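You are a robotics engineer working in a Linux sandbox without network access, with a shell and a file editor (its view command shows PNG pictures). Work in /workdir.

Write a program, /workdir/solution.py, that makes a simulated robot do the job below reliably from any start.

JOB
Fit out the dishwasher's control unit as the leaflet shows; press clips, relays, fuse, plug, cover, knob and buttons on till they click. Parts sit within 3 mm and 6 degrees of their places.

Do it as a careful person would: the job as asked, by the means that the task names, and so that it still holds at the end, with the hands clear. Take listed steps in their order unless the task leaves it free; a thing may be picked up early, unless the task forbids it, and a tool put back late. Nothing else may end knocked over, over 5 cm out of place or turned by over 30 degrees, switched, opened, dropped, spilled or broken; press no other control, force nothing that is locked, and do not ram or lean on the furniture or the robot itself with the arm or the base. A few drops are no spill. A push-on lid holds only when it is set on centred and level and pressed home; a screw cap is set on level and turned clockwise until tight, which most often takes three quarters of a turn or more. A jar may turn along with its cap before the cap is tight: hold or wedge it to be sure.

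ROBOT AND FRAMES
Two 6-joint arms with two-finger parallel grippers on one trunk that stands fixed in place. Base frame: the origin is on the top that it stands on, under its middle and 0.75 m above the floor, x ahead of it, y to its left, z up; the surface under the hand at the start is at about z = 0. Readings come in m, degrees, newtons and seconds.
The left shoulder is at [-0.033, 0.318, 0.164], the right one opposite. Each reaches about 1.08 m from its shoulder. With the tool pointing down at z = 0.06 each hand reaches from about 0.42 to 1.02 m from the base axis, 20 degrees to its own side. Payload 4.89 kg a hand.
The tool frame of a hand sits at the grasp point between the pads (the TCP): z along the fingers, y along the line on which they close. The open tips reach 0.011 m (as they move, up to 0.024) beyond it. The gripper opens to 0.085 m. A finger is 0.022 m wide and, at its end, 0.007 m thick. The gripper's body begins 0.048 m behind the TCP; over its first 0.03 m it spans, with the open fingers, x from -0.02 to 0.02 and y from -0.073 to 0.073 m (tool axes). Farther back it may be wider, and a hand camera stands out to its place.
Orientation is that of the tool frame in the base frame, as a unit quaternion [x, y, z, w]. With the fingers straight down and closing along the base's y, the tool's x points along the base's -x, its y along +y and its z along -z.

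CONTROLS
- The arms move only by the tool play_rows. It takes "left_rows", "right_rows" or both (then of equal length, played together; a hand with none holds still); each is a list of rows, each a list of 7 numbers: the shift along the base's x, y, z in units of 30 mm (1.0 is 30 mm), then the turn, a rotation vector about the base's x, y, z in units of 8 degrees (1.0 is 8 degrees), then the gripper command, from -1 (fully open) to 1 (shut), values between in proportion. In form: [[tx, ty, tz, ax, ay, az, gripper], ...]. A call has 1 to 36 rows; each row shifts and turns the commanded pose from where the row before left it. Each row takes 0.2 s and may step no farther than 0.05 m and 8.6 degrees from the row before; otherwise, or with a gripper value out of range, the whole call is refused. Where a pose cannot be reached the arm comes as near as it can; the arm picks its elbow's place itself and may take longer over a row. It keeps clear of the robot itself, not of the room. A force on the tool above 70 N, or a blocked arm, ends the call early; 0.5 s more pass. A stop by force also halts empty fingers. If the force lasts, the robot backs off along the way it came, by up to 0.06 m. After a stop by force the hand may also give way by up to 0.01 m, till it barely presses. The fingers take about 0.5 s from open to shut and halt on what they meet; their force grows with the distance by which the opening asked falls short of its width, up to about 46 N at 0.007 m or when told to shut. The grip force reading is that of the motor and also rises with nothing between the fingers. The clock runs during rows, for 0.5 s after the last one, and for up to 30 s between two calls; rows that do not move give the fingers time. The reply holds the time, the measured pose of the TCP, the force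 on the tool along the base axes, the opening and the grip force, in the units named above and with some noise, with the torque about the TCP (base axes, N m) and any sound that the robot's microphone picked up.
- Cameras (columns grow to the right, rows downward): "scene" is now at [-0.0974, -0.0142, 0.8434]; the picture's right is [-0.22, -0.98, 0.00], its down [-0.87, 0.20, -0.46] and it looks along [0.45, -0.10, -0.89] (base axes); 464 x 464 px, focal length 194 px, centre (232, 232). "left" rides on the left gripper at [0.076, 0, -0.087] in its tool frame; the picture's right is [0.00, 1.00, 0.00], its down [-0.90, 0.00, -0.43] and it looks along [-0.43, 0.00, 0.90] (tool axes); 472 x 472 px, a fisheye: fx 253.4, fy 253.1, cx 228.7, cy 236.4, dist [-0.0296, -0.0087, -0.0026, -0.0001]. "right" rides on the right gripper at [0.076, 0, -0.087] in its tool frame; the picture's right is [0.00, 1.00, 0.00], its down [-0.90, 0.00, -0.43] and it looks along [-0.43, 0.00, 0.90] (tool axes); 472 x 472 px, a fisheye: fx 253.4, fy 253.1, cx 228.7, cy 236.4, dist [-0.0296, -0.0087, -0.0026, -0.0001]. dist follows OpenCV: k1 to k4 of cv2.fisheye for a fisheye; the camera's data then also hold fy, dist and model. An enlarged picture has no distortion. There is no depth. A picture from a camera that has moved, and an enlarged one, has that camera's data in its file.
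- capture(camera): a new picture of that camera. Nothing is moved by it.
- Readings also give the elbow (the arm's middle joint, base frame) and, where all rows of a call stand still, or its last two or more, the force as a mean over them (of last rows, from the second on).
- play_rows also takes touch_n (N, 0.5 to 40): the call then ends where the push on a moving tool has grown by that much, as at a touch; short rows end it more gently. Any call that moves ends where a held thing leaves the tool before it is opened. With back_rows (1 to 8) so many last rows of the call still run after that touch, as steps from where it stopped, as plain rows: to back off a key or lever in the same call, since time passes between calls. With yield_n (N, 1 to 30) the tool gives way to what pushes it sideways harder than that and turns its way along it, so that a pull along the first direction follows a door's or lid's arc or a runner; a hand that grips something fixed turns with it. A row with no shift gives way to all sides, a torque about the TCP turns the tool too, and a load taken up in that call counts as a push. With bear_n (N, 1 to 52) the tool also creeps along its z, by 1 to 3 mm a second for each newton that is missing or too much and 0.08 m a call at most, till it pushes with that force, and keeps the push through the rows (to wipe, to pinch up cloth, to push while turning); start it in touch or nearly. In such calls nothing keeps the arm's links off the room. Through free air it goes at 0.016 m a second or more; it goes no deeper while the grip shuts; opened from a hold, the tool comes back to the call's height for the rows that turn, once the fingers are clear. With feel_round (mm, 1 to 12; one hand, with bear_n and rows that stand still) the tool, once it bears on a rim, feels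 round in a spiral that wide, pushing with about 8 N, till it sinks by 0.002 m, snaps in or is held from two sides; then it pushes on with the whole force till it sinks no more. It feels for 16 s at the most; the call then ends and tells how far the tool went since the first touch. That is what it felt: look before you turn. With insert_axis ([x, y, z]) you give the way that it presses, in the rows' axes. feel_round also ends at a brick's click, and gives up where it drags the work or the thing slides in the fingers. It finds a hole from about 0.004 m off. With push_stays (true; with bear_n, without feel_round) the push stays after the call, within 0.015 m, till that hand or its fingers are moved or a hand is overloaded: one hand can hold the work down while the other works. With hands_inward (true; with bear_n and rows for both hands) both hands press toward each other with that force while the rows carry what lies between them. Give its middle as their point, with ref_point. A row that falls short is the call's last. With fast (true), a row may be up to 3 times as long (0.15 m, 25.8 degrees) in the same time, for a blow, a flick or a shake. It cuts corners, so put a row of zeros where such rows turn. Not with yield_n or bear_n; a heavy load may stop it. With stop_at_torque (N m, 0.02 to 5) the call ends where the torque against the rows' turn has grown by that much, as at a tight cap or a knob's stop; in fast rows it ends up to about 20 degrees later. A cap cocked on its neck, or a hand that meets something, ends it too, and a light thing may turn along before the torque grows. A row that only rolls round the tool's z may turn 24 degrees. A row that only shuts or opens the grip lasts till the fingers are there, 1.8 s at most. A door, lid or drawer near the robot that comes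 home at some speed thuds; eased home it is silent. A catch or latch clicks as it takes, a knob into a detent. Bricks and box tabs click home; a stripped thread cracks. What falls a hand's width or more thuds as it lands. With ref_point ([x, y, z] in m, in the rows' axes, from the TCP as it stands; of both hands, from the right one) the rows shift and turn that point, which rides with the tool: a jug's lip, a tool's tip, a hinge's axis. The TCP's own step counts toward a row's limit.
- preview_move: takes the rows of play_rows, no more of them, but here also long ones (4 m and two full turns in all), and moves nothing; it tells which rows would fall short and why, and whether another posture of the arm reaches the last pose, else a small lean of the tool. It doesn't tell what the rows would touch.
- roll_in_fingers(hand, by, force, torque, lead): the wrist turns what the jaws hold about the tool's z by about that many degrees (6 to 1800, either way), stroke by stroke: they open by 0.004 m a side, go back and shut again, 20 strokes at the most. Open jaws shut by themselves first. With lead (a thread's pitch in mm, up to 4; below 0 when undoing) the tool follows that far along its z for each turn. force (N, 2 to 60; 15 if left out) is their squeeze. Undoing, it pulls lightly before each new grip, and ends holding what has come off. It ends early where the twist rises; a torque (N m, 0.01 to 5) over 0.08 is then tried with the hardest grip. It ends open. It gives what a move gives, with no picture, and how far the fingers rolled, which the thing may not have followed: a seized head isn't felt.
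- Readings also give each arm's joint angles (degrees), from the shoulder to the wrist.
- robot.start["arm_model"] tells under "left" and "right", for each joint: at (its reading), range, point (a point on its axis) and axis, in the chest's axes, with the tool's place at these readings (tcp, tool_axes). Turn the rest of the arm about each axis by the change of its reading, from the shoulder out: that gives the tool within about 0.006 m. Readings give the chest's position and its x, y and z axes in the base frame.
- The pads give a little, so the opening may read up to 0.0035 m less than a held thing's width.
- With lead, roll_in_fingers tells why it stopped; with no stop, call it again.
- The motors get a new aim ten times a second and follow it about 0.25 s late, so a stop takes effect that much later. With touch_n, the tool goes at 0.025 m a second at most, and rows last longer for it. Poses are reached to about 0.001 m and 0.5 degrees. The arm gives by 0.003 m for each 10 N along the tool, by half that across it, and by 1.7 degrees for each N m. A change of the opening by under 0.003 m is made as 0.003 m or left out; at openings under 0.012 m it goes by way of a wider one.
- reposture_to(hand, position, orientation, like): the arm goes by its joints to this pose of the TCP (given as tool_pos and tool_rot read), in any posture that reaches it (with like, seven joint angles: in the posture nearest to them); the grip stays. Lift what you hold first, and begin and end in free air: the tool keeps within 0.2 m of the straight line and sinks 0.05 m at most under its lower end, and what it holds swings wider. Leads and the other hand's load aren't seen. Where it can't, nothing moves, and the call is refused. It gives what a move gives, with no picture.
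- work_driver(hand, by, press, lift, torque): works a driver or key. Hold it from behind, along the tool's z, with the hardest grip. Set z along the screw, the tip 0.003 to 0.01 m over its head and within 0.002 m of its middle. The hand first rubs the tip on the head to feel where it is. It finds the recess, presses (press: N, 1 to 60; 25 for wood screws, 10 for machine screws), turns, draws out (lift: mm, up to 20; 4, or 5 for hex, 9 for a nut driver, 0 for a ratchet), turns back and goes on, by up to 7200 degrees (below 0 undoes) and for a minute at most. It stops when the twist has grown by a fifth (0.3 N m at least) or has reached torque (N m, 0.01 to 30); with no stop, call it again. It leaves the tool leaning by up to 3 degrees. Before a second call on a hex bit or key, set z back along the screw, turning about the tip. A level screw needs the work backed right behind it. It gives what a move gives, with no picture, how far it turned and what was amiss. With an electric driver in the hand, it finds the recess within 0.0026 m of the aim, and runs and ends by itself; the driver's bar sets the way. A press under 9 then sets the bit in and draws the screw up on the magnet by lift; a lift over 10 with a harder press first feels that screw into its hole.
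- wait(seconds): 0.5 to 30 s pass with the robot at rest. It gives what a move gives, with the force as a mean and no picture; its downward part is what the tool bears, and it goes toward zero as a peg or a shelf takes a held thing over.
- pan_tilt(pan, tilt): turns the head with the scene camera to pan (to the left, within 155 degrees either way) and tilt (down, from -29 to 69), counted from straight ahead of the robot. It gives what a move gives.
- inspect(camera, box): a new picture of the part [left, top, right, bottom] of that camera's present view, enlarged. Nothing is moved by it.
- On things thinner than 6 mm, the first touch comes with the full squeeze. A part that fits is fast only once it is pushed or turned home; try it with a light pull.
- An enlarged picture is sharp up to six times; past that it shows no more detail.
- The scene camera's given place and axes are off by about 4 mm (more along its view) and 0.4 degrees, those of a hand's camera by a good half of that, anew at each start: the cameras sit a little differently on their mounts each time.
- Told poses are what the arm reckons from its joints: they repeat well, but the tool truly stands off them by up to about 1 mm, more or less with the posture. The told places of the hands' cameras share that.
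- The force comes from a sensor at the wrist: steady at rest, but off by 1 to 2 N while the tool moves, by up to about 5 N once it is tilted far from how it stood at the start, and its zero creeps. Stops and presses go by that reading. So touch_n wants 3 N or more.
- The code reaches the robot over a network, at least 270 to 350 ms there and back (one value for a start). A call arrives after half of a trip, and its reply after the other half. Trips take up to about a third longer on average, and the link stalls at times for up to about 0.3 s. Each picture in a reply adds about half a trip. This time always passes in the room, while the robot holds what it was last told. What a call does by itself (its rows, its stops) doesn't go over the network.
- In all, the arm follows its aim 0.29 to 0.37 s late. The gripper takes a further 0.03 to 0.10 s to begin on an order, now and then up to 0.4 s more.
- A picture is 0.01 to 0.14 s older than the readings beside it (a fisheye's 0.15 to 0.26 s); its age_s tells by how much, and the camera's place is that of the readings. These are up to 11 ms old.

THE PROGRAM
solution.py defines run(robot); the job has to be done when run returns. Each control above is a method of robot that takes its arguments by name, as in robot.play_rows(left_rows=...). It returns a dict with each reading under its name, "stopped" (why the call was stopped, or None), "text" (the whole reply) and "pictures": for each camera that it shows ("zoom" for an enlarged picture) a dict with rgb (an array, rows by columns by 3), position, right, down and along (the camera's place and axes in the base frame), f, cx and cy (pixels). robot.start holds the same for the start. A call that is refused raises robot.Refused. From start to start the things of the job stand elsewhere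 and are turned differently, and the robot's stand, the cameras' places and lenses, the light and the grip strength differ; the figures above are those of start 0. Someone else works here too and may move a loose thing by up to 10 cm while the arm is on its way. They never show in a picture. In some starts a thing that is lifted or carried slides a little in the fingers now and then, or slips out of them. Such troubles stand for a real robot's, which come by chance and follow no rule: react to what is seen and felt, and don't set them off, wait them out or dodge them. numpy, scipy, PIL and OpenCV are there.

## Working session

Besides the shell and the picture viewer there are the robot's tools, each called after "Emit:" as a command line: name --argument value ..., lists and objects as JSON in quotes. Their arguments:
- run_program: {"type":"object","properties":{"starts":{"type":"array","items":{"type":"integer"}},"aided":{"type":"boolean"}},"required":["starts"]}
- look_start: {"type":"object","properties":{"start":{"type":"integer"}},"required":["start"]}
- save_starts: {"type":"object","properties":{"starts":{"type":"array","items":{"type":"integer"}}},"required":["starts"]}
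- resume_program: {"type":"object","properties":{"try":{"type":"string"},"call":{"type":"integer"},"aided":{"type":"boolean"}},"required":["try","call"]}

Start 0 reads:
clock: 0.0
left_tool_pos: [0.3837, -0.0581, 0.3606]
left_tool_rot: [0.0, 1.0, 0.0, 0.0]
left_force: [0.0, 0.0, 0.0]
left_ft_torque: [0.0, 0.0, 0.0]
left_finger_gap: 0.0852
left_finger_force: 0.1
left_joint angles: [42.5, 9.5, 0.0, 77.7, 87.1, 90.0, 42.5]
left_elbow: [0.1071, 0.367, 0.583]
right_tool_pos: [0.3693, -0.4773, 0.3271]
right_tool_rot: [0.0, 1.0, 0.0, 0.0]
right_force: [0.0, 0.0, 0.0]
right_ft_torque: [0.0, 0.0, 0.0]
right_finger_gap: 0.0852
right_finger_force: 0.0
right_joint angles: [-35.7, -29.0, 0.0, 114.1, 85.1, 90.0, -35.7]
right_elbow: [-0.1028, -0.294, 0.5361]
chest position: [0.0001, 0.0001, 0.164]
chest axes: [[1.0, 0.0, 0.0], [0.0, 1.0, 0.0], [0.0, 0.0, 1.0]]
head pan, tilt: [-12.8, 62.6]
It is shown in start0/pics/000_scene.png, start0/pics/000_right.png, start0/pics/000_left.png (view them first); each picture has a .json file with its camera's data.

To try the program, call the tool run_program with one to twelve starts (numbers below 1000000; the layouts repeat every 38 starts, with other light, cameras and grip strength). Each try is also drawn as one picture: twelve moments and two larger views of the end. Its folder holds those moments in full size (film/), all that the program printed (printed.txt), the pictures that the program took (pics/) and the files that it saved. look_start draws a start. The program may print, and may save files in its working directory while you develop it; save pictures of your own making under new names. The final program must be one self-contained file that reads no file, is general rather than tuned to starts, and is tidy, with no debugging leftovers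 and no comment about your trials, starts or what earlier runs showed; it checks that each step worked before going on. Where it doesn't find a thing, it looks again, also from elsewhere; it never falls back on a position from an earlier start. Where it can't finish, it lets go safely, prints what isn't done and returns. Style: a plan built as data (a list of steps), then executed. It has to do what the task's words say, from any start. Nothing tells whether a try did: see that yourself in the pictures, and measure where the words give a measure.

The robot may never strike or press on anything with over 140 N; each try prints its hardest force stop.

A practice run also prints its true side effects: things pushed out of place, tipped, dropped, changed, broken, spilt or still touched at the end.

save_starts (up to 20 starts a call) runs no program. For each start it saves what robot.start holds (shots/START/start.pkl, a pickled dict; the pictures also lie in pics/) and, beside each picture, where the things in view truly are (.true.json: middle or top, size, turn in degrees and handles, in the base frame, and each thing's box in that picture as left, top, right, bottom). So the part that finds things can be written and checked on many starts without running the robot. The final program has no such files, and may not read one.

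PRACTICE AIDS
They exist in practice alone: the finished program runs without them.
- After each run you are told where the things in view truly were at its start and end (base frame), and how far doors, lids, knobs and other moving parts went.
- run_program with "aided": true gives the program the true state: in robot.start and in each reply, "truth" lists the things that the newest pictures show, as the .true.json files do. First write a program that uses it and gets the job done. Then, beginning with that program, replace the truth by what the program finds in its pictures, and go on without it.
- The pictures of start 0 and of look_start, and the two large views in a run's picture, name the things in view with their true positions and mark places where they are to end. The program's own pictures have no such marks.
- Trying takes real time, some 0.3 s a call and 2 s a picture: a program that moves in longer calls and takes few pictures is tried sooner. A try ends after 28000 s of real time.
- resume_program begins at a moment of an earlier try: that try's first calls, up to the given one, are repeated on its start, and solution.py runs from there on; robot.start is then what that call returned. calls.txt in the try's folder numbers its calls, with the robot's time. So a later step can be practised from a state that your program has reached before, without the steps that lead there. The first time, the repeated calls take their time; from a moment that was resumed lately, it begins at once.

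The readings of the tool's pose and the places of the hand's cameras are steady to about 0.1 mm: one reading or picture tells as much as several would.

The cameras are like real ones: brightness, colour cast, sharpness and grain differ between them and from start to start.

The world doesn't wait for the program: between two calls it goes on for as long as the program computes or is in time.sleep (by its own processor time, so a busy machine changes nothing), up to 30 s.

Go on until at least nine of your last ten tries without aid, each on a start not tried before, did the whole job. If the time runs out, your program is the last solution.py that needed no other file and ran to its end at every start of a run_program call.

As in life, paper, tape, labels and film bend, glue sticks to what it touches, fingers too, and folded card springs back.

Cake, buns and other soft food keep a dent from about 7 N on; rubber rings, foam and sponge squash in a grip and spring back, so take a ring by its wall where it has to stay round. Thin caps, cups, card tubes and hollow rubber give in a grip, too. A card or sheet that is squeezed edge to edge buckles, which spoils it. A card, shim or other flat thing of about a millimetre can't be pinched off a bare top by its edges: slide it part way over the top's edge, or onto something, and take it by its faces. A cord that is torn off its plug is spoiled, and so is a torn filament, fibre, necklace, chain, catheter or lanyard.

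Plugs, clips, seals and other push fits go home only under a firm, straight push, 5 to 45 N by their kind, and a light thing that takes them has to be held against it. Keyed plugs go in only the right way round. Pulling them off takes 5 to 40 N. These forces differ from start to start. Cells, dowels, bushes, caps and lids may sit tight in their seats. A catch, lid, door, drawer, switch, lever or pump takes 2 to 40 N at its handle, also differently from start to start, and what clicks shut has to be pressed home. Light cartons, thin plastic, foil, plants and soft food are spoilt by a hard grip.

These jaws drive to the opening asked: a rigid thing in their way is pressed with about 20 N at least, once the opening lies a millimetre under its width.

```bash
cd /workdir; ls -laR . | head -50; cat start0/pics/*.json; nproc; free -g; python3 -c "import cv2, scipy, numpy; print(cv2.__version__, scipy.__version__, numpy.__version__)"; pip list 2>/dev/null
```

```text
.:
total 16
drwxr-xr-x  4 agent agent 4096 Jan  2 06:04 .
drwxr-xr-x 22 root  root  4096 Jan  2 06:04 ..
drwxr-xr-x  2 agent agent 4096 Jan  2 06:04 pics
drwxr-xr-x  3 agent agent 4096 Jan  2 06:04 start0

./pics:
total 8
drwxr-xr-x 2 agent agent 4096 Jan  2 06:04 .
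drwxr-xr-x 4 agent agent 4096 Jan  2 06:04 ..

./start0:
total 12
drwxr-xr-x 3 agent agent 4096 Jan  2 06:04 .
drwxr-xr-x 4 agent agent 4096 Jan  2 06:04 ..
drwxr-xr-x 2 agent agent 4096 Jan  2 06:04 pics

./start0/pics:
total 1116
drwxr-xr-x 2 agent agent   4096 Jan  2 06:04 .
drwxr-xr-x 3 agent agent   4096 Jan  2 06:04 ..
-rw-r--r-- 1 agent agent    275 Jan  1  1970 000_left.json
-rw-r--r-- 1 agent agent 350808 Jan  1  1970 000_left.png
-rw-r--r-- 1 agent agent    275 Jan  1  1970 000_right.json
-rw-r--r-- 1 agent agent 371718 Jan  1  1970 000_right.png
-rw-r--r-- 1 agent agent    199 Jan  1  1970 000_scene.json
-rw-r--r-- 1 agent agent 395215 Jan  1  1970 000_scene.png
{"position": [0.3082, -0.0572, 0.4473], "right": [0.0007, 1.0, 0.0006], "down": [0.9037, -0.0009, 0.4283], "along": [0.4283, 0.0003, -0.9037], "f": 253.4, "cx": 228.7, "cy": 236.4, "fy": 253.1, "dist": [-0.0296, -0.0087, -0.0026, -0.0001], "model": "fisheye", "age_s": 0.182}{"position": [0.2925, -0.4775, 0.4129], "right": [0.0015, 1.0, 0.0002], "down": [0.9035, -0.0015, 0.4287], "along": [0.4287, -0.0005, -0.9035], "f": 253.4, "cx": 228.7, "cy": 236.4, "fy": 253.1, "dist": [-0.0296, -0.0087, -0.0026, -0.0001], "model": "fisheye", "age_s": 0.25}{"position": [-0.0974, -0.0142, 0.8434], "right": [-0.2211, -0.9752, 0.0], "down": [-0.866, 0.1964, -0.4598], "along": [0.4484, -0.1017, -0.888], "f": 193.8, "cx": 232.0, "cy": 232.0, "age_s": 0.086}2
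               total        used        free      shared  buff/cache   available
Mem:               3           0           3           0           0           3
Swap:              0           0           0
4.12.0 1.16.1 2.3.5
```

View /workdir/start0/pics/000_scene.png

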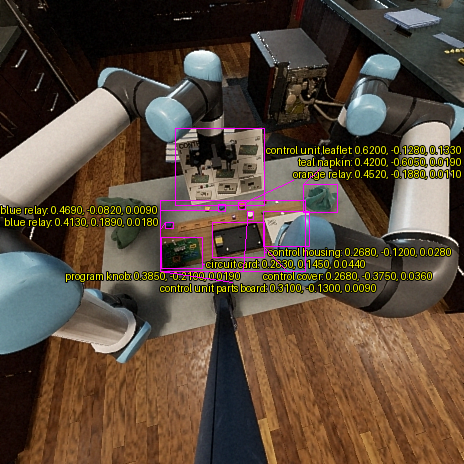

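View /workdir/start0/pics/000_right.png

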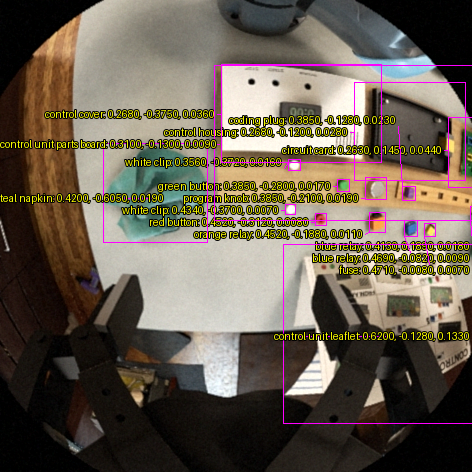

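View /workdir/start0/pics/000_left.png

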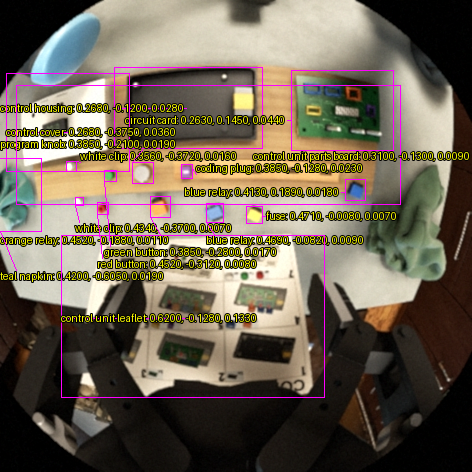

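Emit:
save_starts --starts '[0,1,2,3,4,5,6,7,8,9,10,11,12,13,14,15,16,17,18,19]'

```text
shots/0: start.pkl, pics/000_scene.true.json, pics/000_right.true.json, pics/000_left.true.json
shots/1: start.pkl, pics/000_scene.true.json, pics/000_right.true.json, pics/000_left.true.json
shots/2: start.pkl, pics/000_scene.true.json, pics/000_right.true.json, pics/000_left.true.json
shots/3: start.pkl, pics/000_scene.true.json, pics/000_right.true.json, pics/000_left.true.json
shots/4: start.pkl, pics/000_scene.true.json, pics/000_right.true.json, pics/000_left.true.json
shots/5: start.pkl, pics/000_scene.true.json, pics/000_right.true.json, pics/000_left.true.json
shots/6: start.pkl, pics/000_scene.true.json, pics/000_right.true.json, pics/000_left.true.json
shots/7: start.pkl, pics/000_scene.true.json, pics/000_right.true.json, pics/000_left.true.json
shots/8: start.pkl, pics/000_scene.true.json, pics/000_right.true.json, pics/000_left.true.json
shots/9: start.pkl, pics/000_scene.true.json, pics/000_right.true.json, pics/000_left.true.json
shots/10: start.pkl, pics/000_scene.true.json, pics/000_right.true.json, pics/000_left.true.json
shots/11: start.pkl, pics/000_scene.true.json, pics/000_right.true.json, pics/000_left.true.json
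shots/12: start.pkl, pics/000_scene.true.json, pics/000_right.true.json, pics/000_left.true.json
shots/13: start.pkl, pics/000_scene.true.json, pics/000_right.true.json, pics/000_left.true.json
shots/14: start.pkl, pics/000_scene.true.json, pics/000_right.true.json, pics/000_left.true.json
shots/15: start.pkl, pics/000_scene.true.json, pics/000_right.true.json, pics/000_left.true.json
shots/16: start.pkl, pics/000_scene.true.json, pics/000_right.true.json, pics/000_left.true.json
shots/17: start.pkl, pics/000_scene.true.json, pics/000_right.true.json, pics/000_left.true.json
shots/18: start.pkl, pics/000_scene.true.json, pics/000_right.true.json, pics/000_left.true.json
shots/19: start.pkl, pics/000_scene.true.json, pics/000_right.true.json, pics/000_left.true.json
```

```bash
cd /workdir; ls shots/0 shots/0/pics; python3 -c "
import json,pickle
for c in ['scene','left','right']:
    d=json.load(open(f'shots/0/pics/000_{c}.true.json'))
    print(c, type(d))
    if isinstance(d,dict):
        for k,v in d.items(): print(k, v)
    else:
        for v in d: print(v)
s=pickle.load(open('shots/0/start.pkl','rb'))
for k,v in s.items():
    if k!='pictures': print(k,v)
print({k:{a:(b if a!='rgb' else b.shape) for a,b in v.items()} for k,v in s['pictures'].items()})
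"
```

```text
shots/0:
pics
start.pkl

shots/0/pics:
000_left.json
000_left.png
000_left.true.json
000_right.json
000_right.png
000_right.true.json
000_scene.json
000_scene.png
000_scene.true.json
scene <class 'dict'>
time_s 0.0
things [{'name': 'control housing', 'centre': [0.268, -0.12, 0.028], 'size': [0.22, 0.13, 0.038], 'yaw': -90.0, 'tilt': 0, 'foot_top_z': [0.009, 0.047], 'box': [212, 222, 264, 257]}, {'name': 'circuit card', 'centre': [0.263, 0.145, 0.044], 'size': [0.17, 0.112, 0.053], 'yaw': 93.0, 'tilt': 0, 'foot_top_z': [0.017, 0.07], 'box': [161, 237, 202, 268]}, {'name': 'white clip', 'centre': [0.356, -0.372, 0.016], 'size': [0.015, 0.015, 0.014], 'yaw': 59.0, 'tilt': 0, 'foot_top_z': [0.009, 0.023]}, {'name': 'white clip', 'centre': [0.434, -0.37, 0.007], 'size': [0.015, 0.015, 0.014], 'yaw': -37.0, 'tilt': 0, 'foot_top_z': [0.0, 0.014]}, {'name': 'blue relay', 'centre': [0.413, 0.189, 0.018], 'size': [0.028, 0.017, 0.028], 'yaw': 73.0, 'tilt': 90, 'foot_top_z': [0.009, 0.026], 'box': [165, 222, 173, 228]}, {'name': 'blue relay', 'centre': [0.469, -0.082, 0.009], 'size': [0.028, 0.017, 0.028], 'yaw': -68.0, 'tilt': 90, 'foot_top_z': [0.0, 0.017], 'box': [218, 204, 225, 211]}, {'name': 'orange relay', 'centre': [0.452, -0.188, 0.011], 'size': [0.028, 0.021, 0.031], 'yaw': 105.0, 'tilt': 90, 'foot_top_z': [0.0, 0.021], 'box': [238, 202, 245, 209]}, {'name': 'fuse', 'centre': [0.471, -0.008, 0.007], 'size': [0.024, 0.013, 0.025], 'yaw': 65.0, 'tilt': 90, 'foot_top_z': [0.0, 0.013]}, {'name': 'coding plug', 'centre': [0.385, -0.128, 0.023], 'size': [0.016, 0.02, 0.024], 'yaw': -90.0, 'tilt': 0, 'foot_top_z': [0.011, 0.035]}, {'name': 'control cover', 'centre': [0.268, -0.375, 0.036], 'size': [0.22, 0.13, 0.053], 'yaw': -90.0, 'tilt': 0, 'foot_top_z': [0.009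, 0.062], 'box': [263, 211, 309, 246]}, {'name': 'program knob', 'centre': [0.385, -0.21, 0.019], 'size': [0.032, 0.032, 0.02], 'yaw': -90.0, 'tilt': 0, 'foot_top_z': [0.009, 0.029], 'box': [247, 211, 253, 219]}, {'name': 'green button', 'centre': [0.385, -0.28, 0.017], 'size': [0.018, 0.018, 0.015], 'yaw': -90.0, 'tilt': 0, 'foot_top_z': [0.009, 0.024]}, {'name': 'red button', 'centre': [0.452, -0.312, 0.008], 'size': [0.018, 0.018, 0.015], 'yaw': -47.0, 'tilt': 180, 'foot_top_z': [0.0, 0.015]}, {'name': 'teal napkin', 'centre': [0.42, -0.605, 0.019], 'corners': [[0.496, -0.645, 0.008], [0.415, -0.513, 0.004], [0.327, -0.591, 0.01], [0.414, -0.694, 0.024]], 'top_z': 0.062, 'own_corners': [[0.491, -0.613, 0.002], [0.465, -0.687, 0.001], [0.424, -0.636, 0.049], [0.442, -0.522, 0.001]], 'lies_open': 0.26, 'box': [303, 184, 337, 212]}, {'name': 'control unit leaflet', 'centre': [0.62, -0.128, 0.133], 'size': [0.398, 0.193, 0.265], 'yaw': -88.0, 'tilt': 0, 'foot_top_z': [0.0, 0.265], 'box': [175, 128, 264, 205]}, {'name': 'control unit parts board', 'centre': [0.31, -0.13, 0.009], 'size': [0.73, 0.23, 0.017], 'yaw': -90.0, 'tilt': 0, 'foot_top_z': [0.0, 0.017], 'box': [160, 200, 305, 271]}]
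left <class 'dict'>
time_s 0.0
things [{'name': 'control housing', 'centre': [0.268, -0.12, 0.028], 'size': [0.22, 0.13, 0.038], 'yaw': -90.0, 'tilt': 0, 'foot_top_z': [0.009, 0.047], 'box': [114, 67, 262, 148]}, {'name': 'circuit card', 'centre': [0.263, 0.145, 0.044], 'size': [0.17, 0.112, 0.053], 'yaw': 93.0, 'tilt': 0, 'foot_top_z': [0.017, 0.07], 'box': [291, 70, 393, 150]}, {'name': 'white clip', 'centre': [0.356, -0.372, 0.016], 'size': [0.015, 0.015, 0.014], 'yaw': 59.0, 'tilt': 0, 'foot_top_z': [0.009, 0.023], 'box': [66, 161, 76, 171]}, {'name': 'white clip', 'centre': [0.434, -0.37, 0.007], 'size': [0.015, 0.015, 0.014], 'yaw': -37.0, 'tilt': 0, 'foot_top_z': [0.0, 0.014], 'box': [75, 197, 83, 205]}, {'name': 'blue relay', 'centre': [0.413, 0.189, 0.018], 'size': [0.028, 0.017, 0.028], 'yaw': 73.0, 'tilt': 90, 'foot_top_z': [0.009, 0.026], 'box': [345, 179, 365, 200]}, {'name': 'blue relay', 'centre': [0.469, -0.082, 0.009], 'size': [0.028, 0.017, 0.028], 'yaw': -68.0, 'tilt': 90, 'foot_top_z': [0.0, 0.017], 'box': [206, 203, 223, 222]}, {'name': 'orange relay', 'centre': [0.452, -0.188, 0.011], 'size': [0.028, 0.021, 0.031], 'yaw': 105.0, 'tilt': 90, 'foot_top_z': [0.0, 0.021], 'box': [150, 196, 170, 217]}, {'name': 'fuse', 'centre': [0.471, -0.008, 0.007], 'size': [0.024, 0.013, 0.025], 'yaw': 65.0, 'tilt': 90, 'foot_top_z': [0.0, 0.013], 'box': [246, 206, 262, 223]}, {'name': 'coding plug', 'centre': [0.385, -0.128, 0.023], 'size': [0.016, 0.02, 0.024], 'yaw': -90.0, 'tilt': 0, 'foot_top_z': [0.011, 0.035], 'box': [181, 164, 192, 178]}, {'name': 'control cover', 'centre': [0.268, -0.375, 0.036], 'size': [0.22, 0.13, 0.053], 'yaw': -90.0, 'tilt': 0, 'foot_top_z': [0.009, 0.062], 'box': [6, 73, 129, 171]}, {'name': 'program knob', 'centre': [0.385, -0.21, 0.019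], 'size': [0.032, 0.032, 0.02], 'yaw': -90.0, 'tilt': 0, 'foot_top_z': [0.009, 0.029], 'box': [132, 162, 153, 183]}, {'name': 'green button', 'centre': [0.385, -0.28, 0.017], 'size': [0.018, 0.018, 0.015], 'yaw': -90.0, 'tilt': 0, 'foot_top_z': [0.009, 0.024], 'box': [104, 170, 116, 181]}, {'name': 'red button', 'centre': [0.452, -0.312, 0.008], 'size': [0.018, 0.018, 0.015], 'yaw': -47.0, 'tilt': 180, 'foot_top_z': [0.0, 0.015], 'box': [97, 202, 108, 214]}, {'name': 'teal napkin', 'centre': [0.42, -0.605, 0.019], 'corners': [[0.496, -0.645, 0.008], [0.415, -0.513, 0.004], [0.327, -0.591, 0.01], [0.414, -0.694, 0.024]], 'top_z': 0.062, 'own_corners': [[0.491, -0.613, 0.002], [0.465, -0.687, 0.001], [0.424, -0.636, 0.049], [0.442, -0.522, 0.001]], 'lies_open': 0.26, 'box': [-9, 158, 41, 231]}, {'name': 'control unit leaflet', 'centre': [0.62, -0.128, 0.133], 'size': [0.398, 0.193, 0.265], 'yaw': -88.0, 'tilt': 0, 'foot_top_z': [0.0, 0.265], 'box': [61, 235, 324, 397]}, {'name': 'control unit parts board', 'centre': [0.31, -0.13, 0.009], 'size': [0.73, 0.23, 0.017], 'yaw': -90.0, 'tilt': 0, 'foot_top_z': [0.0, 0.017], 'box': [16, 85, 400, 204]}]
right <class 'dict'>
time_s 0.0
things [{'name': 'control housing', 'centre': [0.268, -0.12, 0.028], 'size': [0.22, 0.13, 0.038], 'yaw': -90.0, 'tilt': 0, 'foot_top_z': [0.009, 0.047], 'box': [354, 82, 465, 180]}, {'name': 'circuit card', 'centre': [0.263, 0.145, 0.044], 'size': [0.17, 0.112, 0.053], 'yaw': 93.0, 'tilt': 0, 'foot_top_z': [0.017, 0.07], 'box': [448, 117, 496, 187]}, {'name': 'white clip', 'centre': [0.356, -0.372, 0.016], 'size': [0.015, 0.015, 0.014], 'yaw': 59.0, 'tilt': 0, 'foot_top_z': [0.009, 0.023], 'box': [288, 159, 300, 170]}, {'name': 'white clip', 'centre': [0.434, -0.37, 0.007], 'size': [0.015, 0.015, 0.014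], 'yaw': -37.0, 'tilt': 0, 'foot_top_z': [0.0, 0.014], 'box': [285, 204, 295, 214]}, {'name': 'blue relay', 'centre': [0.413, 0.189, 0.018], 'size': [0.028, 0.017, 0.028], 'yaw': 73.0, 'tilt': 90, 'foot_top_z': [0.009, 0.026], 'box': [470, 206, 480, 220]}, {'name': 'blue relay', 'centre': [0.469, -0.082, 0.009], 'size': [0.028, 0.017, 0.028], 'yaw': -68.0, 'tilt': 90, 'foot_top_z': [0.0, 0.017], 'box': [404, 220, 417, 236]}, {'name': 'orange relay', 'centre': [0.452, -0.188, 0.011], 'size': [0.028, 0.021, 0.031], 'yaw': 105.0, 'tilt': 90, 'foot_top_z': [0.0, 0.021], 'box': [369, 212, 385, 232]}, {'name': 'fuse', 'centre': [0.471, -0.008, 0.007], 'size': [0.024, 0.013, 0.025], 'yaw': 65.0, 'tilt': 90, 'foot_top_z': [0.0, 0.013], 'box': [424, 223, 435, 236]}, {'name': 'coding plug', 'centre': [0.385, -0.128, 0.023], 'size': [0.016, 0.02, 0.024], 'yaw': -90.0, 'tilt': 0, 'foot_top_z': [0.011, 0.035], 'box': [402, 186, 415, 200]}, {'name': 'control cover', 'centre': [0.268, -0.375, 0.036], 'size': [0.22, 0.13, 0.053], 'yaw': -90.0, 'tilt': 0, 'foot_top_z': [0.009, 0.062], 'box': [221, 64, 381, 162]}, {'name': 'program knob', 'centre': [0.385, -0.21, 0.019], 'size': [0.032, 0.032, 0.02], 'yaw': -90.0, 'tilt': 0, 'foot_top_z': [0.009, 0.029], 'box': [365, 177, 386, 199]}, {'name': 'green button', 'centre': [0.385, -0.28, 0.017], 'size': [0.018, 0.018, 0.015], 'yaw': -90.0, 'tilt': 0, 'foot_top_z': [0.009, 0.024], 'box': [337, 179, 349, 191]}, {'name': 'red button', 'centre': [0.452, -0.312, 0.008], 'size': [0.018, 0.018, 0.015], 'yaw': -47.0, 'tilt': 180, 'foot_top_z': [0.0, 0.015], 'box': [315, 213, 326, 225]}, {'name': 'teal napkin', 'centre': [0.42, -0.605, 0.019], 'corners': [[0.496, -0.645, 0.008], [0.415, -0.513, 0.004], [0.327, -0.591, 0.01], [0.414, -0.694, 0.024]], 'top_z':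 0.062, 'own_corners': [[0.491, -0.613, 0.002], [0.465, -0.687, 0.001], [0.424, -0.636, 0.049], [0.442, -0.522, 0.001]], 'lies_open': 0.26, 'box': [103, 143, 207, 242]}, {'name': 'control unit leaflet', 'centre': [0.62, -0.128, 0.133], 'size': [0.398, 0.193, 0.265], 'yaw': -88.0, 'tilt': 0, 'foot_top_z': [0.0, 0.265], 'box': [283, 244, 489, 423]}, {'name': 'control unit parts board', 'centre': [0.31, -0.13, 0.009], 'size': [0.73, 0.23, 0.017], 'yaw': -90.0, 'tilt': 0, 'foot_top_z': [0.0, 0.017], 'box': [214, 65, 499, 220]}]
stopped None
text clock: 0.0
left_tool_pos: [0.3837, -0.0581, 0.3606]
left_tool_rot: [0.0, 1.0, 0.0, 0.0]
left_force: [0.0, 0.0, 0.0]
left_ft_torque: [0.0, 0.0, 0.0]
left_finger_gap: 0.0852
left_finger_force: 0.1
left_joint angles: [42.5, 9.5, 0.0, 77.7, 87.1, 90.0, 42.5]
left_elbow: [0.1071, 0.367, 0.583]
right_tool_pos: [0.3693, -0.4773, 0.3271]
right_tool_rot: [0.0, 1.0, 0.0, 0.0]
right_force: [0.0, 0.0, 0.0]
right_ft_torque: [0.0, 0.0, 0.0]
right_finger_gap: 0.0852
right_finger_force: 0.0
right_joint angles: [-35.7, -29.0, 0.0, 114.1, 85.1, 90.0, -35.7]
right_elbow: [-0.1028, -0.294, 0.5361]
chest position: [0.0001, 0.0001, 0.164]
chest axes: [[1.0, 0.0, 0.0], [0.0, 1.0, 0.0], [0.0, 0.0, 1.0]]
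head pan, tilt: [-12.8, 62.6]
clock 0.0
left_tool_pos [0.3837, -0.0581, 0.3606]
left_tool_rot [0.0, 1.0, 0.0, 0.0]
left_force [0.0, 0.0, 0.0]
left_ft_torque [0.0, 0.0, 0.0]
left_finger_gap 0.0852
left_finger_force 0.1
left_joint angles [42.5, 9.5, 0.0, 77.7, 87.1, 90.0, 42.5]
left_elbow [0.1071, 0.367, 0.583]
right_tool_pos [0.3693, -0.4773, 0.3271]
right_tool_rot [0.0, 1.0, 0.0, 0.0]
right_force [0.0, 0.0, 0.0]
right_ft_torque [0.0, 0.0, 0.0]
right_finger_gap 0.0852
right_finger_force 0.0
right_joint angles [-35.7, -29.0, 0.0, 114.1, 85.1, 90.0, -35.7]
right_elbow [-0.1028, -0.294, 0.5361]
chest position [0.0001, 0.0001, 0.164]
chest axes [[1.0, 0.0, 0.0], [0.0, 1.0, 0.0], [0.0, 0.0, 1.0]]
head pan, tilt [-12.8, 62.6]
arm_model {'left': {'at': [42.47, 9.5, 0.0, 77.67, 87.12, 90.0, 42.52], 'range': [[-170.0, 170.0], [-95.0, 112.0], [0.0, 0.0], [2.0, 164.0], [-66.0, 273.0], [-170.0, 170.0], [-175.0, 175.0]], 'point': [[0.06, 0.42, 0.0], [-0.0332, 0.3182, 0.0], [-0.0332, 0.3182, 0.0], [0.107, 0.3675, 0.4192], [0.3958, 0.1031, 0.4386], [0.31, 0.0094, 0.4386], [0.3837, -0.058, 0.3386]], 'axis': [[0.0, 0.0, -1.0], [0.6753, 0.7376, 0.0], [0.0, 0.0, 0.0], [0.6753, 0.7376, 0.0], [-0.6753, -0.7376, 0.0], [0.7376, -0.6753, -0.0006], [0.0004, -0.0005, 1.0]], 'slides': [False, False, False, False, False, False, False], 'tcp': [0.3837, -0.058, 0.1965], 'tool_axes': [[-1.0, -0.0008, 0.0004], [-0.0008, 1.0, 0.0005], [-0.0004, 0.0005, -1.0]]}, 'right': {'at': [-35.7, -28.95, 0.0, 114.09, 85.12, 90.01, -35.7], 'range': [[-170.0, 170.0], [-95.0, 112.0], [0.0, 0.0], [2.0, 164.0], [-66.0, 273.0], [-170.0, 170.0], [-175.0, 175.0]], 'point': [[0.06, -0.42, 0.0], [0.1405, -0.3079, 0.0], [0.1405, -0.3079, 0.0], [-0.103, -0.2943, 0.3719], [0.2142, -0.5222, 0.4051], [0.2883, -0.419, 0.4051], [0.3695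, -0.4774, 0.3051]], 'axis': [[0.0, 0.0, 1.0], [0.5835, 0.8121, 0.0], [0.0, 0.0, 0.0], [0.5835, 0.8121, 0.0], [-0.5835, -0.8121, 0.0], [-0.8121, 0.5835, 0.0004], [-0.0004, 0.0001, -1.0]], 'slides': [False, False, False, False, False, False, False], 'tcp': [0.3694, -0.4774, 0.163], 'tool_axes': [[-1.0, 0.0, 0.0004], [0.0, 1.0, 0.0001], [-0.0004, 0.0001, -1.0]]}}
{'scene': {'position': array([-0.0974, -0.0142,  0.8434]), 'right': array([-0.2211, -0.9752,  0.    ]), 'down': array([-0.866 ,  0.1964, -0.4598]), 'along': array([ 0.4484, -0.1017, -0.888 ]), 'f': 193.8, 'cx': 232.0, 'cy': 232.0, 'age_s': 0.086, 'rgb': (464, 464, 3)}, 'right': {'position': array([ 0.2925, -0.4775,  0.4129]), 'right': array([1.5e-03, 1.0e+00, 2.0e-04]), 'down': array([ 0.9035, -0.0015,  0.4287]), 'along': array([ 4.287e-01, -5.000e-04, -9.035e-01]), 'f': 253.4, 'cx': 228.7, 'cy': 236.4, 'fy': 253.1, 'dist': array([-0.0296, -0.0087, -0.0026, -0.0001]), 'model': 'fisheye', 'age_s': 0.25, 'rgb': (472, 472, 3)}, 'left': {'position': array([ 0.3082, -0.0572,  0.4473]), 'right': array([7.e-04, 1.e+00, 6.e-04]), 'down': array([ 9.037e-01, -9.000e-04,  4.283e-01]), 'along': array([ 4.283e-01,  3.000e-04, -9.037e-01]), 'f': 253.4, 'cx': 228.7, 'cy': 236.4, 'fy': 253.1, 'dist': array([-0.0296, -0.0087, -0.0026, -0.0001]), 'model': 'fisheye', 'age_s': 0.182, 'rgb': (472, 472, 3)}}
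```

Emit:
save_starts --starts '[20,21,22,23,24,25,26,27,28,29,30,31,32,33,34,35,36,37]'

```text
shots/20: start.pkl, pics/000_scene.true.json, pics/000_right.true.json, pics/000_left.true.json
shots/21: start.pkl, pics/000_scene.true.json, pics/000_right.true.json, pics/000_left.true.json
shots/22: start.pkl, pics/000_scene.true.json, pics/000_right.true.json, pics/000_left.true.json
shots/23: start.pkl, pics/000_scene.true.json, pics/000_right.true.json, pics/000_left.true.json
shots/24: start.pkl, pics/000_scene.true.json, pics/000_right.true.json, pics/000_left.true.json
shots/25: start.pkl, pics/000_scene.true.json, pics/000_right.true.json, pics/000_left.true.json
shots/26: start.pkl, pics/000_scene.true.json, pics/000_right.true.json, pics/000_left.true.json
shots/27: start.pkl, pics/000_scene.true.json, pics/000_right.true.json, pics/000_left.true.json
shots/28: start.pkl, pics/000_scene.true.json, pics/000_right.true.json, pics/000_left.true.json
shots/29: start.pkl, pics/000_scene.true.json, pics/000_right.true.json, pics/000_left.true.json
shots/30: start.pkl, pics/000_scene.true.json, pics/000_right.true.json, pics/000_left.true.json
shots/31: start.pkl, pics/000_scene.true.json, pics/000_right.true.json, pics/000_left.true.json
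shots/32: start.pkl, pics/000_scene.true.json, pics/000_right.true.json, pics/000_left.true.json
shots/33: start.pkl, pics/000_scene.true.json, pics/000_right.true.json, pics/000_left.true.json
shots/34: start.pkl, pics/000_scene.true.json, pics/000_right.true.json, pics/000_left.true.json
shots/35: start.pkl, pics/000_scene.true.json, pics/000_right.true.json, pics/000_left.true.json
shots/36: start.pkl, pics/000_scene.true.json, pics/000_right.true.json, pics/000_left.true.json
shots/37: start.pkl, pics/000_scene.true.json, pics/000_right.true.json, pics/000_left.true.json
```

```bash
cd /workdir; cat > truth_all.py <<'E'
import json,pickle,sys
for s in range(38):
    things={}
    for c in ['scene','left','right']:
        d=json.load(open(f'shots/{s}/pics/000_{c}.true.json'))
        for v in d['things']:
            things[(v['name'],tuple(v['centre']))]=v
    st=pickle.load(open(f'shots/{s}/start.pkl','rb'))
    print('---',s, st['left_tool_pos'], st['right_tool_pos'], st['head pan, tilt'], st['chest position'])
    if s<int(sys.argv[1]):
      for k,v in things.items():
        print('  ',v['name'],v['centre'],v.get('size'),v.get('yaw'),v.get('tilt'),v.get('foot_top_z'))
E
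python3 truth_all.py 8
```

```text
--- 0 [0.3837, -0.0581, 0.3606] [0.3693, -0.4773, 0.3271] [-12.8, 62.6] [0.0001, 0.0001, 0.164]
   control housing [0.268, -0.12, 0.028] [0.22, 0.13, 0.038] -90.0 0 [0.009, 0.047]
   circuit card [0.263, 0.145, 0.044] [0.17, 0.112, 0.053] 93.0 0 [0.017, 0.07]
   white clip [0.356, -0.372, 0.016] [0.015, 0.015, 0.014] 59.0 0 [0.009, 0.023]
   white clip [0.434, -0.37, 0.007] [0.015, 0.015, 0.014] -37.0 0 [0.0, 0.014]
   blue relay [0.413, 0.189, 0.018] [0.028, 0.017, 0.028] 73.0 90 [0.009, 0.026]
   blue relay [0.469, -0.082, 0.009] [0.028, 0.017, 0.028] -68.0 90 [0.0, 0.017]
   orange relay [0.452, -0.188, 0.011] [0.028, 0.021, 0.031] 105.0 90 [0.0, 0.021]
   fuse [0.471, -0.008, 0.007] [0.024, 0.013, 0.025] 65.0 90 [0.0, 0.013]
   coding plug [0.385, -0.128, 0.023] [0.016, 0.02, 0.024] -90.0 0 [0.011, 0.035]
   control cover [0.268, -0.375, 0.036] [0.22, 0.13, 0.053] -90.0 0 [0.009, 0.062]
   program knob [0.385, -0.21, 0.019] [0.032, 0.032, 0.02] -90.0 0 [0.009, 0.029]
   green button [0.385, -0.28, 0.017] [0.018, 0.018, 0.015] -90.0 0 [0.009, 0.024]
   red button [0.452, -0.312, 0.008] [0.018, 0.018, 0.015] -47.0 180 [0.0, 0.015]
   teal napkin [0.42, -0.605, 0.019] None None None None
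   control unit leaflet [0.62, -0.128, 0.133] [0.398, 0.193, 0.265] -88.0 0 [0.0, 0.265]
   control unit parts board [0.31, -0.13, 0.009] [0.73, 0.23, 0.017] -90.0 0 [0.0, 0.017]
--- 1 [0.5522, 0.0983, 0.3342] [0.5872, -0.5503, 0.2696] [-2.9, 60.8] [-0.0001, -0.0, 0.1641]
   control housing [0.231, -0.015, 0.026] [0.22, 0.13, 0.038] 171.0 1 [0.004, 0.048]
   circuit card [0.162, 0.168, 0.035] [0.17, 0.112, 0.053] 98.0 9 [0.0, 0.071]
   white clip [0.429, -0.279, 0.007] [0.015, 0.015, 0.014] 84.0 90 [-0.001, 0.016]
   white clip [0.377, -0.293, 0.016] [0.015, 0.015, 0.014] -141.0 0 [0.009, 0.023]
   blue relay [0.381, 0.272, 0.018] [0.028, 0.017, 0.028] -23.0 90 [0.009, 0.026]
   blue relay [0.476, 0.169, 0.009] [0.028, 0.017, 0.028] -76.0 90 [0.0, 0.017]
   orange relay [0.42, 0.14, 0.02] [0.028, 0.021, 0.031] 148.0 90 [0.009, 0.03]
   fuse [0.488, 0.098, 0.007] [0.024, 0.013, 0.025] 14.0 90 [0.0, 0.013]
   coding plug [0.381, -0.027, 0.023] [0.016, 0.02, 0.024] -90.0 0 [0.011, 0.035]
   control cover [0.264, -0.274, 0.036] [0.22, 0.13, 0.053] -90.0 0 [0.009, 0.062]
   program knob [0.381, -0.109, 0.019] [0.032, 0.032, 0.02] -90.0 0 [0.009, 0.029]
   green button [0.381, -0.179, 0.017] [0.018, 0.018, 0.015] -90.0 0 [0.009, 0.024]
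   red button [0.438, -0.162, 0.008] [0.018, 0.018, 0.015] 56.0 0 [0.0, 0.015]
   teal napkin [0.419, -0.506, 0.019] None None None None
   control unit leaflet [0.572, -0.144, 0.133] [0.398, 0.193, 0.265] -88.0 0 [0.0, 0.265]
   control unit parts board [0.306, -0.029, 0.009] [0.73, 0.23, 0.017] -90.0 0 [0.0, 0.017]
--- 2 [0.3842, -0.0577, 0.348] [0.4692, -0.5202, 0.3497] [-16.4, 62.6] [-0.0, 0.0001, 0.1639]
   control housing [0.22, -0.07, 0.026] [0.22, 0.13, 0.038] 28.0 2 [0.002, 0.05]
   circuit card [0.262, 0.136, 0.042] [0.17, 0.112, 0.053] 8.0 6 [0.009, 0.076]
   white clip [0.357, -0.418, 0.016] [0.015, 0.015, 0.014] -19.0 0 [0.009, 0.023]
   white clip [0.399, -0.433, 0.016] [0.015, 0.015, 0.014] -7.0 0 [0.009, 0.023]
   blue relay [0.385, 0.12, 0.025] [0.028, 0.017, 0.028] -90.0 0 [0.011, 0.039]
   blue relay [0.471, 0.059, 0.009] [0.028, 0.017, 0.028] 12.0 90 [0.0, 0.017]
   orange relay [0.417, -0.166, 0.02] [0.028, 0.021, 0.031] -83.0 90 [0.009, 0.03]
   fuse [0.465, 0.013, 0.007] [0.024, 0.013, 0.025] -86.0 90 [0.0, 0.013]
   coding plug [0.385, -0.128, 0.023] [0.016, 0.02, 0.024] -90.0 0 [0.011, 0.035]
   control cover [0.268, -0.375, 0.036] [0.22, 0.13, 0.053] -90.0 0 [0.009, 0.062]
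   program knob [0.385, -0.21, 0.019] [0.032, 0.032, 0.02] -90.0 0 [0.009, 0.029]
   green button [0.385, -0.28, 0.017] [0.018, 0.018, 0.015] -90.0 0 [0.009, 0.024]
   red button [0.44, -0.111, 0.008] [0.018, 0.018, 0.015] 16.0 0 [0.0, 0.015]
   teal napkin [0.419, -0.606, 0.019] None None None None
   control unit parts board [0.31, -0.13, 0.009] [0.73, 0.23, 0.017] -90.0 0 [0.0, 0.017]
   control unit leaflet [0.578, -0.24, 0.133] [0.398, 0.193, 0.265] -86.0 0 [0.0, 0.265]
--- 3 [0.5602, -0.037, 0.3223] [0.5179, -0.6127, 0.3376] [-13.0, 65.3] [-0.0002, -0.0001, 0.164]
   control housing [0.197, -0.094, 0.025] [0.22, 0.13, 0.038] 173.0 2 [0.002, 0.048]
   circuit card [0.21, 0.123, 0.042] [0.17, 0.112, 0.053] 133.0 9 [0.0, 0.085]
   white clip [0.412, -0.394, 0.016] [0.015, 0.015, 0.014] -19.0 0 [0.009, 0.023]
   white clip [0.367, -0.406, 0.016] [0.015, 0.015, 0.014] 96.0 0 [0.009, 0.023]
   blue relay [0.378, 0.164, 0.019] [0.028, 0.017, 0.028] 172.0 97 [0.009, 0.029]
   blue relay [0.453, 0.071, 0.009] [0.028, 0.017, 0.028] 42.0 90 [0.0, 0.017]
   orange relay [0.454, -0.122, 0.011] [0.028, 0.021, 0.031] -83.0 90 [0.0, 0.021]
   fuse [0.343, -0.232, 0.016] [0.024, 0.013, 0.025] 79.0 90 [0.009, 0.022]
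   coding plug [0.385, -0.128, 0.023] [0.016, 0.02, 0.024] -90.0 0 [0.011, 0.035]
   control cover [0.268, -0.375, 0.036] [0.22, 0.13, 0.053] -90.0 0 [0.009, 0.062]
   program knob [0.385, -0.21, 0.019] [0.032, 0.032, 0.02] -90.0 0 [0.009, 0.029]
   green button [0.385, -0.28, 0.017] [0.018, 0.018, 0.015] -90.0 0 [0.009, 0.024]
   red button [0.454, -0.247, 0.008] [0.018, 0.018, 0.015] 6.0 0 [0.0, 0.015]
   control unit leaflet [0.618, -0.131, 0.133] [0.398, 0.193, 0.265] -89.0 0 [0.0, 0.265]
   teal napkin [0.419, -0.606, 0.019] None None None None
   control unit parts board [0.31, -0.13, 0.009] [0.73, 0.23, 0.017] -90.0 0 [0.0, 0.017]
--- 4 [0.473, -0.0406, 0.2883] [0.4256, -0.5031, 0.3464] [-16.3, 64.8] [-0.0, 0.0001, 0.1639]
   control housing [0.224, -0.155, 0.026] [0.22, 0.13, 0.038] 162.0 2 [0.003, 0.049]
   circuit card [0.233, 0.12, 0.044] [0.17, 0.112, 0.053] 150.0 0 [0.017, 0.07]
   white clip [0.413, -0.416, 0.016] [0.015, 0.015, 0.014] -84.0 0 [0.009, 0.023]
   white clip [0.441, -0.381, 0.007] [0.015, 0.015, 0.014] -83.0 90 [-0.001, 0.016]
   blue relay [0.412, 0.162, 0.018] [0.028, 0.017, 0.028] -81.0 90 [0.009, 0.026]
   blue relay [0.424, -0.115, 0.018] [0.028, 0.017, 0.028] -97.0 90 [0.009, 0.026]
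   orange relay [0.44, -0.255, 0.011] [0.028, 0.021, 0.031] -177.0 90 [0.0, 0.021]
   fuse [0.444, -0.186, 0.007] [0.024, 0.013, 0.025] -118.0 90 [0.0, 0.013]
   coding plug [0.383, -0.126, 0.023] [0.016, 0.02, 0.024] -90.0 0 [0.011, 0.035]
   control cover [0.267, -0.373, 0.036] [0.22, 0.13, 0.053] -90.0 0 [0.009, 0.062]
   program knob [0.384, -0.208, 0.019] [0.032, 0.032, 0.02] -90.0 0 [0.009, 0.029]
   green button [0.384, -0.278, 0.017] [0.018, 0.018, 0.015] -90.0 0 [0.009, 0.024]
   red button [0.467, -0.125, 0.008] [0.018, 0.018, 0.015] 79.0 0 [0.0, 0.015]
   control unit leaflet [0.616, -0.215, 0.133] [0.398, 0.193, 0.265] -92.0 0 [0.0, 0.265]
   control unit parts board [0.308, -0.128, 0.009] [0.73, 0.23, 0.017] -90.0 0 [0.0, 0.017]
   teal napkin [0.419, -0.606, 0.019] None None None None
--- 5 [0.388, -0.0171, 0.3425] [0.3725, -0.4638, 0.3304] [-18.5, 65.4] [-0.0001, -0.0, 0.164]
   control housing [0.268, -0.12, 0.028] [0.22, 0.13, 0.038] -90.0 0 [0.009, 0.047]
   circuit card [0.214, 0.11, 0.043] [0.17, 0.112, 0.053] -69.0 12 [0.0, 0.086]
   white clip [0.42, -0.432, 0.016] [0.015, 0.015, 0.014] 145.0 0 [0.009, 0.023]
   white clip [0.355, -0.443, 0.016] [0.015, 0.015, 0.014] -159.0 0 [0.009, 0.023]
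   blue relay [0.399, 0.182, 0.018] [0.028, 0.017, 0.028] -75.0 90 [0.009, 0.026]
   blue relay [0.453, -0.088, 0.009] [0.028, 0.017, 0.028] 141.0 90 [0.0, 0.017]
   orange relay [0.441, -0.219, 0.013] [0.028, 0.021, 0.031] 112.0 101 [0.0, 0.027]
   fuse [0.452, -0.168, 0.007] [0.024, 0.013, 0.025] -23.0 90 [0.0, 0.013]
   coding plug [0.385, -0.128, 0.023] [0.016, 0.02, 0.024] -90.0 0 [0.011, 0.035]
   control cover [0.268, -0.375, 0.036] [0.22, 0.13, 0.053] -90.0 0 [0.009, 0.062]
   program knob [0.385, -0.21, 0.019] [0.032, 0.032, 0.02] -90.0 0 [0.009, 0.029]
   green button [0.385, -0.28, 0.017] [0.018, 0.018, 0.015] -90.0 0 [0.009, 0.024]
   red button [0.459, -0.348, 0.008] [0.018, 0.018, 0.015] -161.0 0 [0.0, 0.015]
   control unit leaflet [0.598, -0.115, 0.133] [0.398, 0.193, 0.265] -92.0 0 [0.0, 0.265]
   teal napkin [0.42, -0.605, 0.019] None None None None
   control unit parts board [0.31, -0.13, 0.009] [0.73, 0.23, 0.017] -90.0 0 [0.0, 0.017]
--- 6 [0.4663, -0.0886, 0.3321] [0.4882, -0.5875, 0.361] [-12.1, 65.0] [0.0001, 0.0002, 0.164]
   control housing [0.222, -0.07, 0.028] [0.22, 0.13, 0.038] 85.0 3 [0.005, 0.052]
   circuit card [0.215, 0.171, 0.042] [0.17, 0.112, 0.053] 169.0 6 [0.008, 0.076]
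   white clip [0.35, -0.383, 0.016] [0.015, 0.015, 0.014] -94.0 0 [0.009, 0.023]
   white clip [0.351, -0.437, 0.016] [0.015, 0.015, 0.014] -35.0 0 [0.009, 0.023]
   blue relay [0.341, 0.112, 0.018] [0.028, 0.017, 0.028] -176.0 90 [0.009, 0.026]
   blue relay [0.327, 0.057, 0.018] [0.028, 0.017, 0.028] 151.0 90 [0.009, 0.026]
   orange relay [0.469, 0.075, 0.011] [0.028, 0.021, 0.031] 73.0 90 [0.0, 0.021]
   fuse [0.464, -0.059, 0.007] [0.024, 0.013, 0.025] 25.0 90 [0.0, 0.013]
   coding plug [0.377, -0.131, 0.023] [0.016, 0.02, 0.024] -90.0 0 [0.011, 0.035]
   control cover [0.261, -0.379, 0.036] [0.22, 0.13, 0.053] -90.0 0 [0.009, 0.062]
   program knob [0.378, -0.213, 0.019] [0.032, 0.032, 0.02] -90.0 0 [0.009, 0.029]
   green button [0.378, -0.283, 0.017] [0.018, 0.018, 0.015] -90.0 0 [0.009, 0.024]
   red button [0.459, -0.224, 0.008] [0.018, 0.018, 0.015] -71.0 0 [0.0, 0.015]
   control unit leaflet [0.602, -0.208, 0.133] [0.398, 0.193, 0.265] -89.0 0 [0.0, 0.265]
   teal napkin [0.419, -0.606, 0.019] None None None None
   control unit parts board [0.302, -0.134, 0.009] [0.73, 0.23, 0.017] -90.0 0 [0.0, 0.017]
--- 7 [0.4657, -0.0926, 0.2583] [0.4742, -0.5105, 0.3542] [-14.5, 64.2] [-0.0001, 0.0003, 0.1641]
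   control housing [0.266, -0.119, 0.028] [0.22, 0.13, 0.038] -90.0 0 [0.009, 0.047]
   circuit card [0.223, 0.102, 0.044] [0.17, 0.112, 0.053] 89.0 0 [0.017, 0.07]
   white clip [0.422, -0.418, 0.016] [0.015, 0.015, 0.014] -95.0 0 [0.009, 0.023]
   white clip [0.414, -0.387, 0.016] [0.015, 0.015, 0.014] 130.0 0 [0.009, 0.023]
   blue relay [0.347, 0.147, 0.018] [0.028, 0.017, 0.028] 95.0 90 [0.009, 0.026]
   blue relay [0.471, 0.042, 0.009] [0.028, 0.017, 0.028] 143.0 90 [0.0, 0.017]
   orange relay [0.454, -0.225, 0.011] [0.028, 0.021, 0.031] -14.0 90 [0.0, 0.021]
   fuse [0.454, -0.101, 0.007] [0.024, 0.013, 0.025] -59.0 90 [0.0, 0.013]
   coding plug [0.383, -0.127, 0.023] [0.016, 0.02, 0.024] -90.0 0 [0.011, 0.035]
   control cover [0.266, -0.374, 0.036] [0.22, 0.13, 0.053] -90.0 0 [0.009, 0.062]
   program knob [0.383, -0.209, 0.019] [0.032, 0.032, 0.02] -90.0 0 [0.009, 0.029]
   green button [0.383, -0.279, 0.017] [0.018, 0.018, 0.015] -90.0 0 [0.009, 0.024]
   red button [0.439, -0.328, 0.008] [0.018, 0.018, 0.015] 125.0 0 [0.0, 0.015]
   control unit leaflet [0.612, -0.144, 0.133] [0.398, 0.193, 0.265] -90.0 0 [0.0, 0.265]
   control unit parts board [0.308, -0.129, 0.009] [0.73, 0.23, 0.017] -90.0 0 [0.0, 0.017]
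   teal napkin [0.419, -0.606, 0.019] None None None None
--- 8 [0.5607, -0.0199, 0.3192] [0.4384, -0.4648, 0.3132] [-14.0, 61.0] [0.0001, -0.0, 0.164]
--- 9 [0.56, 0.0239, 0.2693] [0.3544, -0.4814, 0.3066] [-5.9, 62.8] [0.0001, -0.0001, 0.164]
--- 10 [0.3872, -0.0287, 0.3408] [0.4171, -0.623, 0.3175] [-15.1, 66.5] [-0.0002, -0.0001, 0.164]
--- 11 [0.5607, -0.016, 0.3064] [0.5307, -0.5467, 0.2719] [-6.1, 64.0] [0.0, 0.0, 0.1641]
--- 12 [0.3846, -0.0577, 0.3205] [0.4609, -0.467, 0.2536] [-10.6, 62.5] [0.0, 0.0001, 0.164]
--- 13 [0.5529, -0.0939, 0.2842] [0.4455, -0.674, 0.2959] [-9.8, 65.2] [-0.0001, 0.0001, 0.164]
--- 14 [0.3872, -0.021, 0.3445] [0.4848, -0.4553, 0.3104] [-11.2, 63.7] [0.0, 0.0, 0.1639]
--- 15 [0.5606, -0.0158, 0.3215] [0.3687, -0.5683, 0.3319] [-9.5, 60.9] [0.0001, -0.0002, 0.164]
--- 16 [0.5613, -0.0069, 0.3109] [0.4535, -0.6032, 0.3334] [-12.2, 68.0] [-0.0, 0.0001, 0.1641]
--- 17 [0.4701, -0.0638, 0.2864] [0.4147, -0.5186, 0.3514] [-15.3, 64.9] [-0.0001, -0.0002, 0.164]
--- 18 [0.3836, -0.0609, 0.3527] [0.4163, -0.5803, 0.3206] [-20.3, 62.0] [0.0, 0.0, 0.1639]
--- 19 [0.4671, -0.0811, 0.3593] [0.4442, -0.5536, 0.3282] [-18.7, 68.8] [0.0, -0.0, 0.1638]
--- 20 [0.4752, -0.0132, 0.2638] [0.4477, -0.4852, 0.2649] [-14.6, 59.7] [0.0001, -0.0, 0.1641]
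--- 21 [0.5594, -0.0468, 0.305] [0.3975, -0.5377, 0.3002] [-14.2, 63.7] [0.0, -0.0, 0.164]
--- 22 [0.4648, -0.0928, 0.2681] [0.4482, -0.4732, 0.293] [-9.6, 64.2] [-0.0, 0.0002, 0.1642]
--- 23 [0.5994, -0.0243, 0.2848] [0.4505, -0.5542, 0.3106] [-12.8, 65.5] [0.0, 0.0001, 0.164]
--- 24 [0.3882, 0.0055, 0.3606] [0.3643, -0.4931, 0.3408] [-18.4, 60.6] [0.0, 0.0, 0.164]
--- 25 [0.3849, -0.0548, 0.3211] [0.3835, -0.4925, 0.3156] [-17.4, 66.6] [0.0002, -0.0001, 0.164]
--- 26 [0.474, -0.0327, 0.278] [0.4053, -0.4938, 0.3111] [-11.8, 65.8] [0.0001, -0.0001, 0.1641]
--- 27 [0.5603, -0.03, 0.3034] [0.4983, -0.5423, 0.3055] [-19.2, 68.5] [-0.0001, -0.0001, 0.1639]
--- 28 [0.388, -0.0209, 0.3564] [0.4291, -0.5321, 0.338] [-15.1, 65.8] [-0.0001, -0.0001, 0.1639]
--- 29 [0.3872, -0.0311, 0.3429] [0.3666, -0.5242, 0.2599] [-16.7, 65.6] [0.0, -0.0001, 0.1639]
--- 30 [0.4668, -0.0872, 0.3015] [0.3802, -0.4641, 0.3547] [-8.1, 63.4] [0.0001, 0.0001, 0.164]
--- 31 [0.5607, -0.0122, 0.3418] [0.3793, -0.4977, 0.3077] [-15.3, 63.7] [0.0001, -0.0001, 0.1641]
--- 32 [0.4745, -0.0274, 0.2628] [0.4586, -0.6552, 0.3537] [-9.6, 66.2] [0.0002, 0.0002, 0.1639]
--- 33 [0.4747, -0.0137, 0.2676] [0.4683, -0.5129, 0.266] [-7.2, 65.8] [0.0001, 0.0002, 0.1643]
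--- 34 [0.388, -0.0163, 0.3468] [0.4598, -0.6558, 0.324] [-18.2, 63.4] [-0.0001, -0.0001, 0.1639]
--- 35 [0.5609, -0.01, 0.3099] [0.443, -0.5081, 0.3412] [-14.8, 67.1] [-0.0002, -0.0, 0.1641]
--- 36 [0.5608, -0.0168, 0.3293] [0.4208, -0.6326, 0.2874] [-15.3, 65.0] [-0.0, -0.0, 0.1641]
--- 37 [0.5607, -0.0092, 0.3209] [0.3876, -0.5289, 0.3455] [-14.0, 64.7] [0.0, 0.0002, 0.1637]
```

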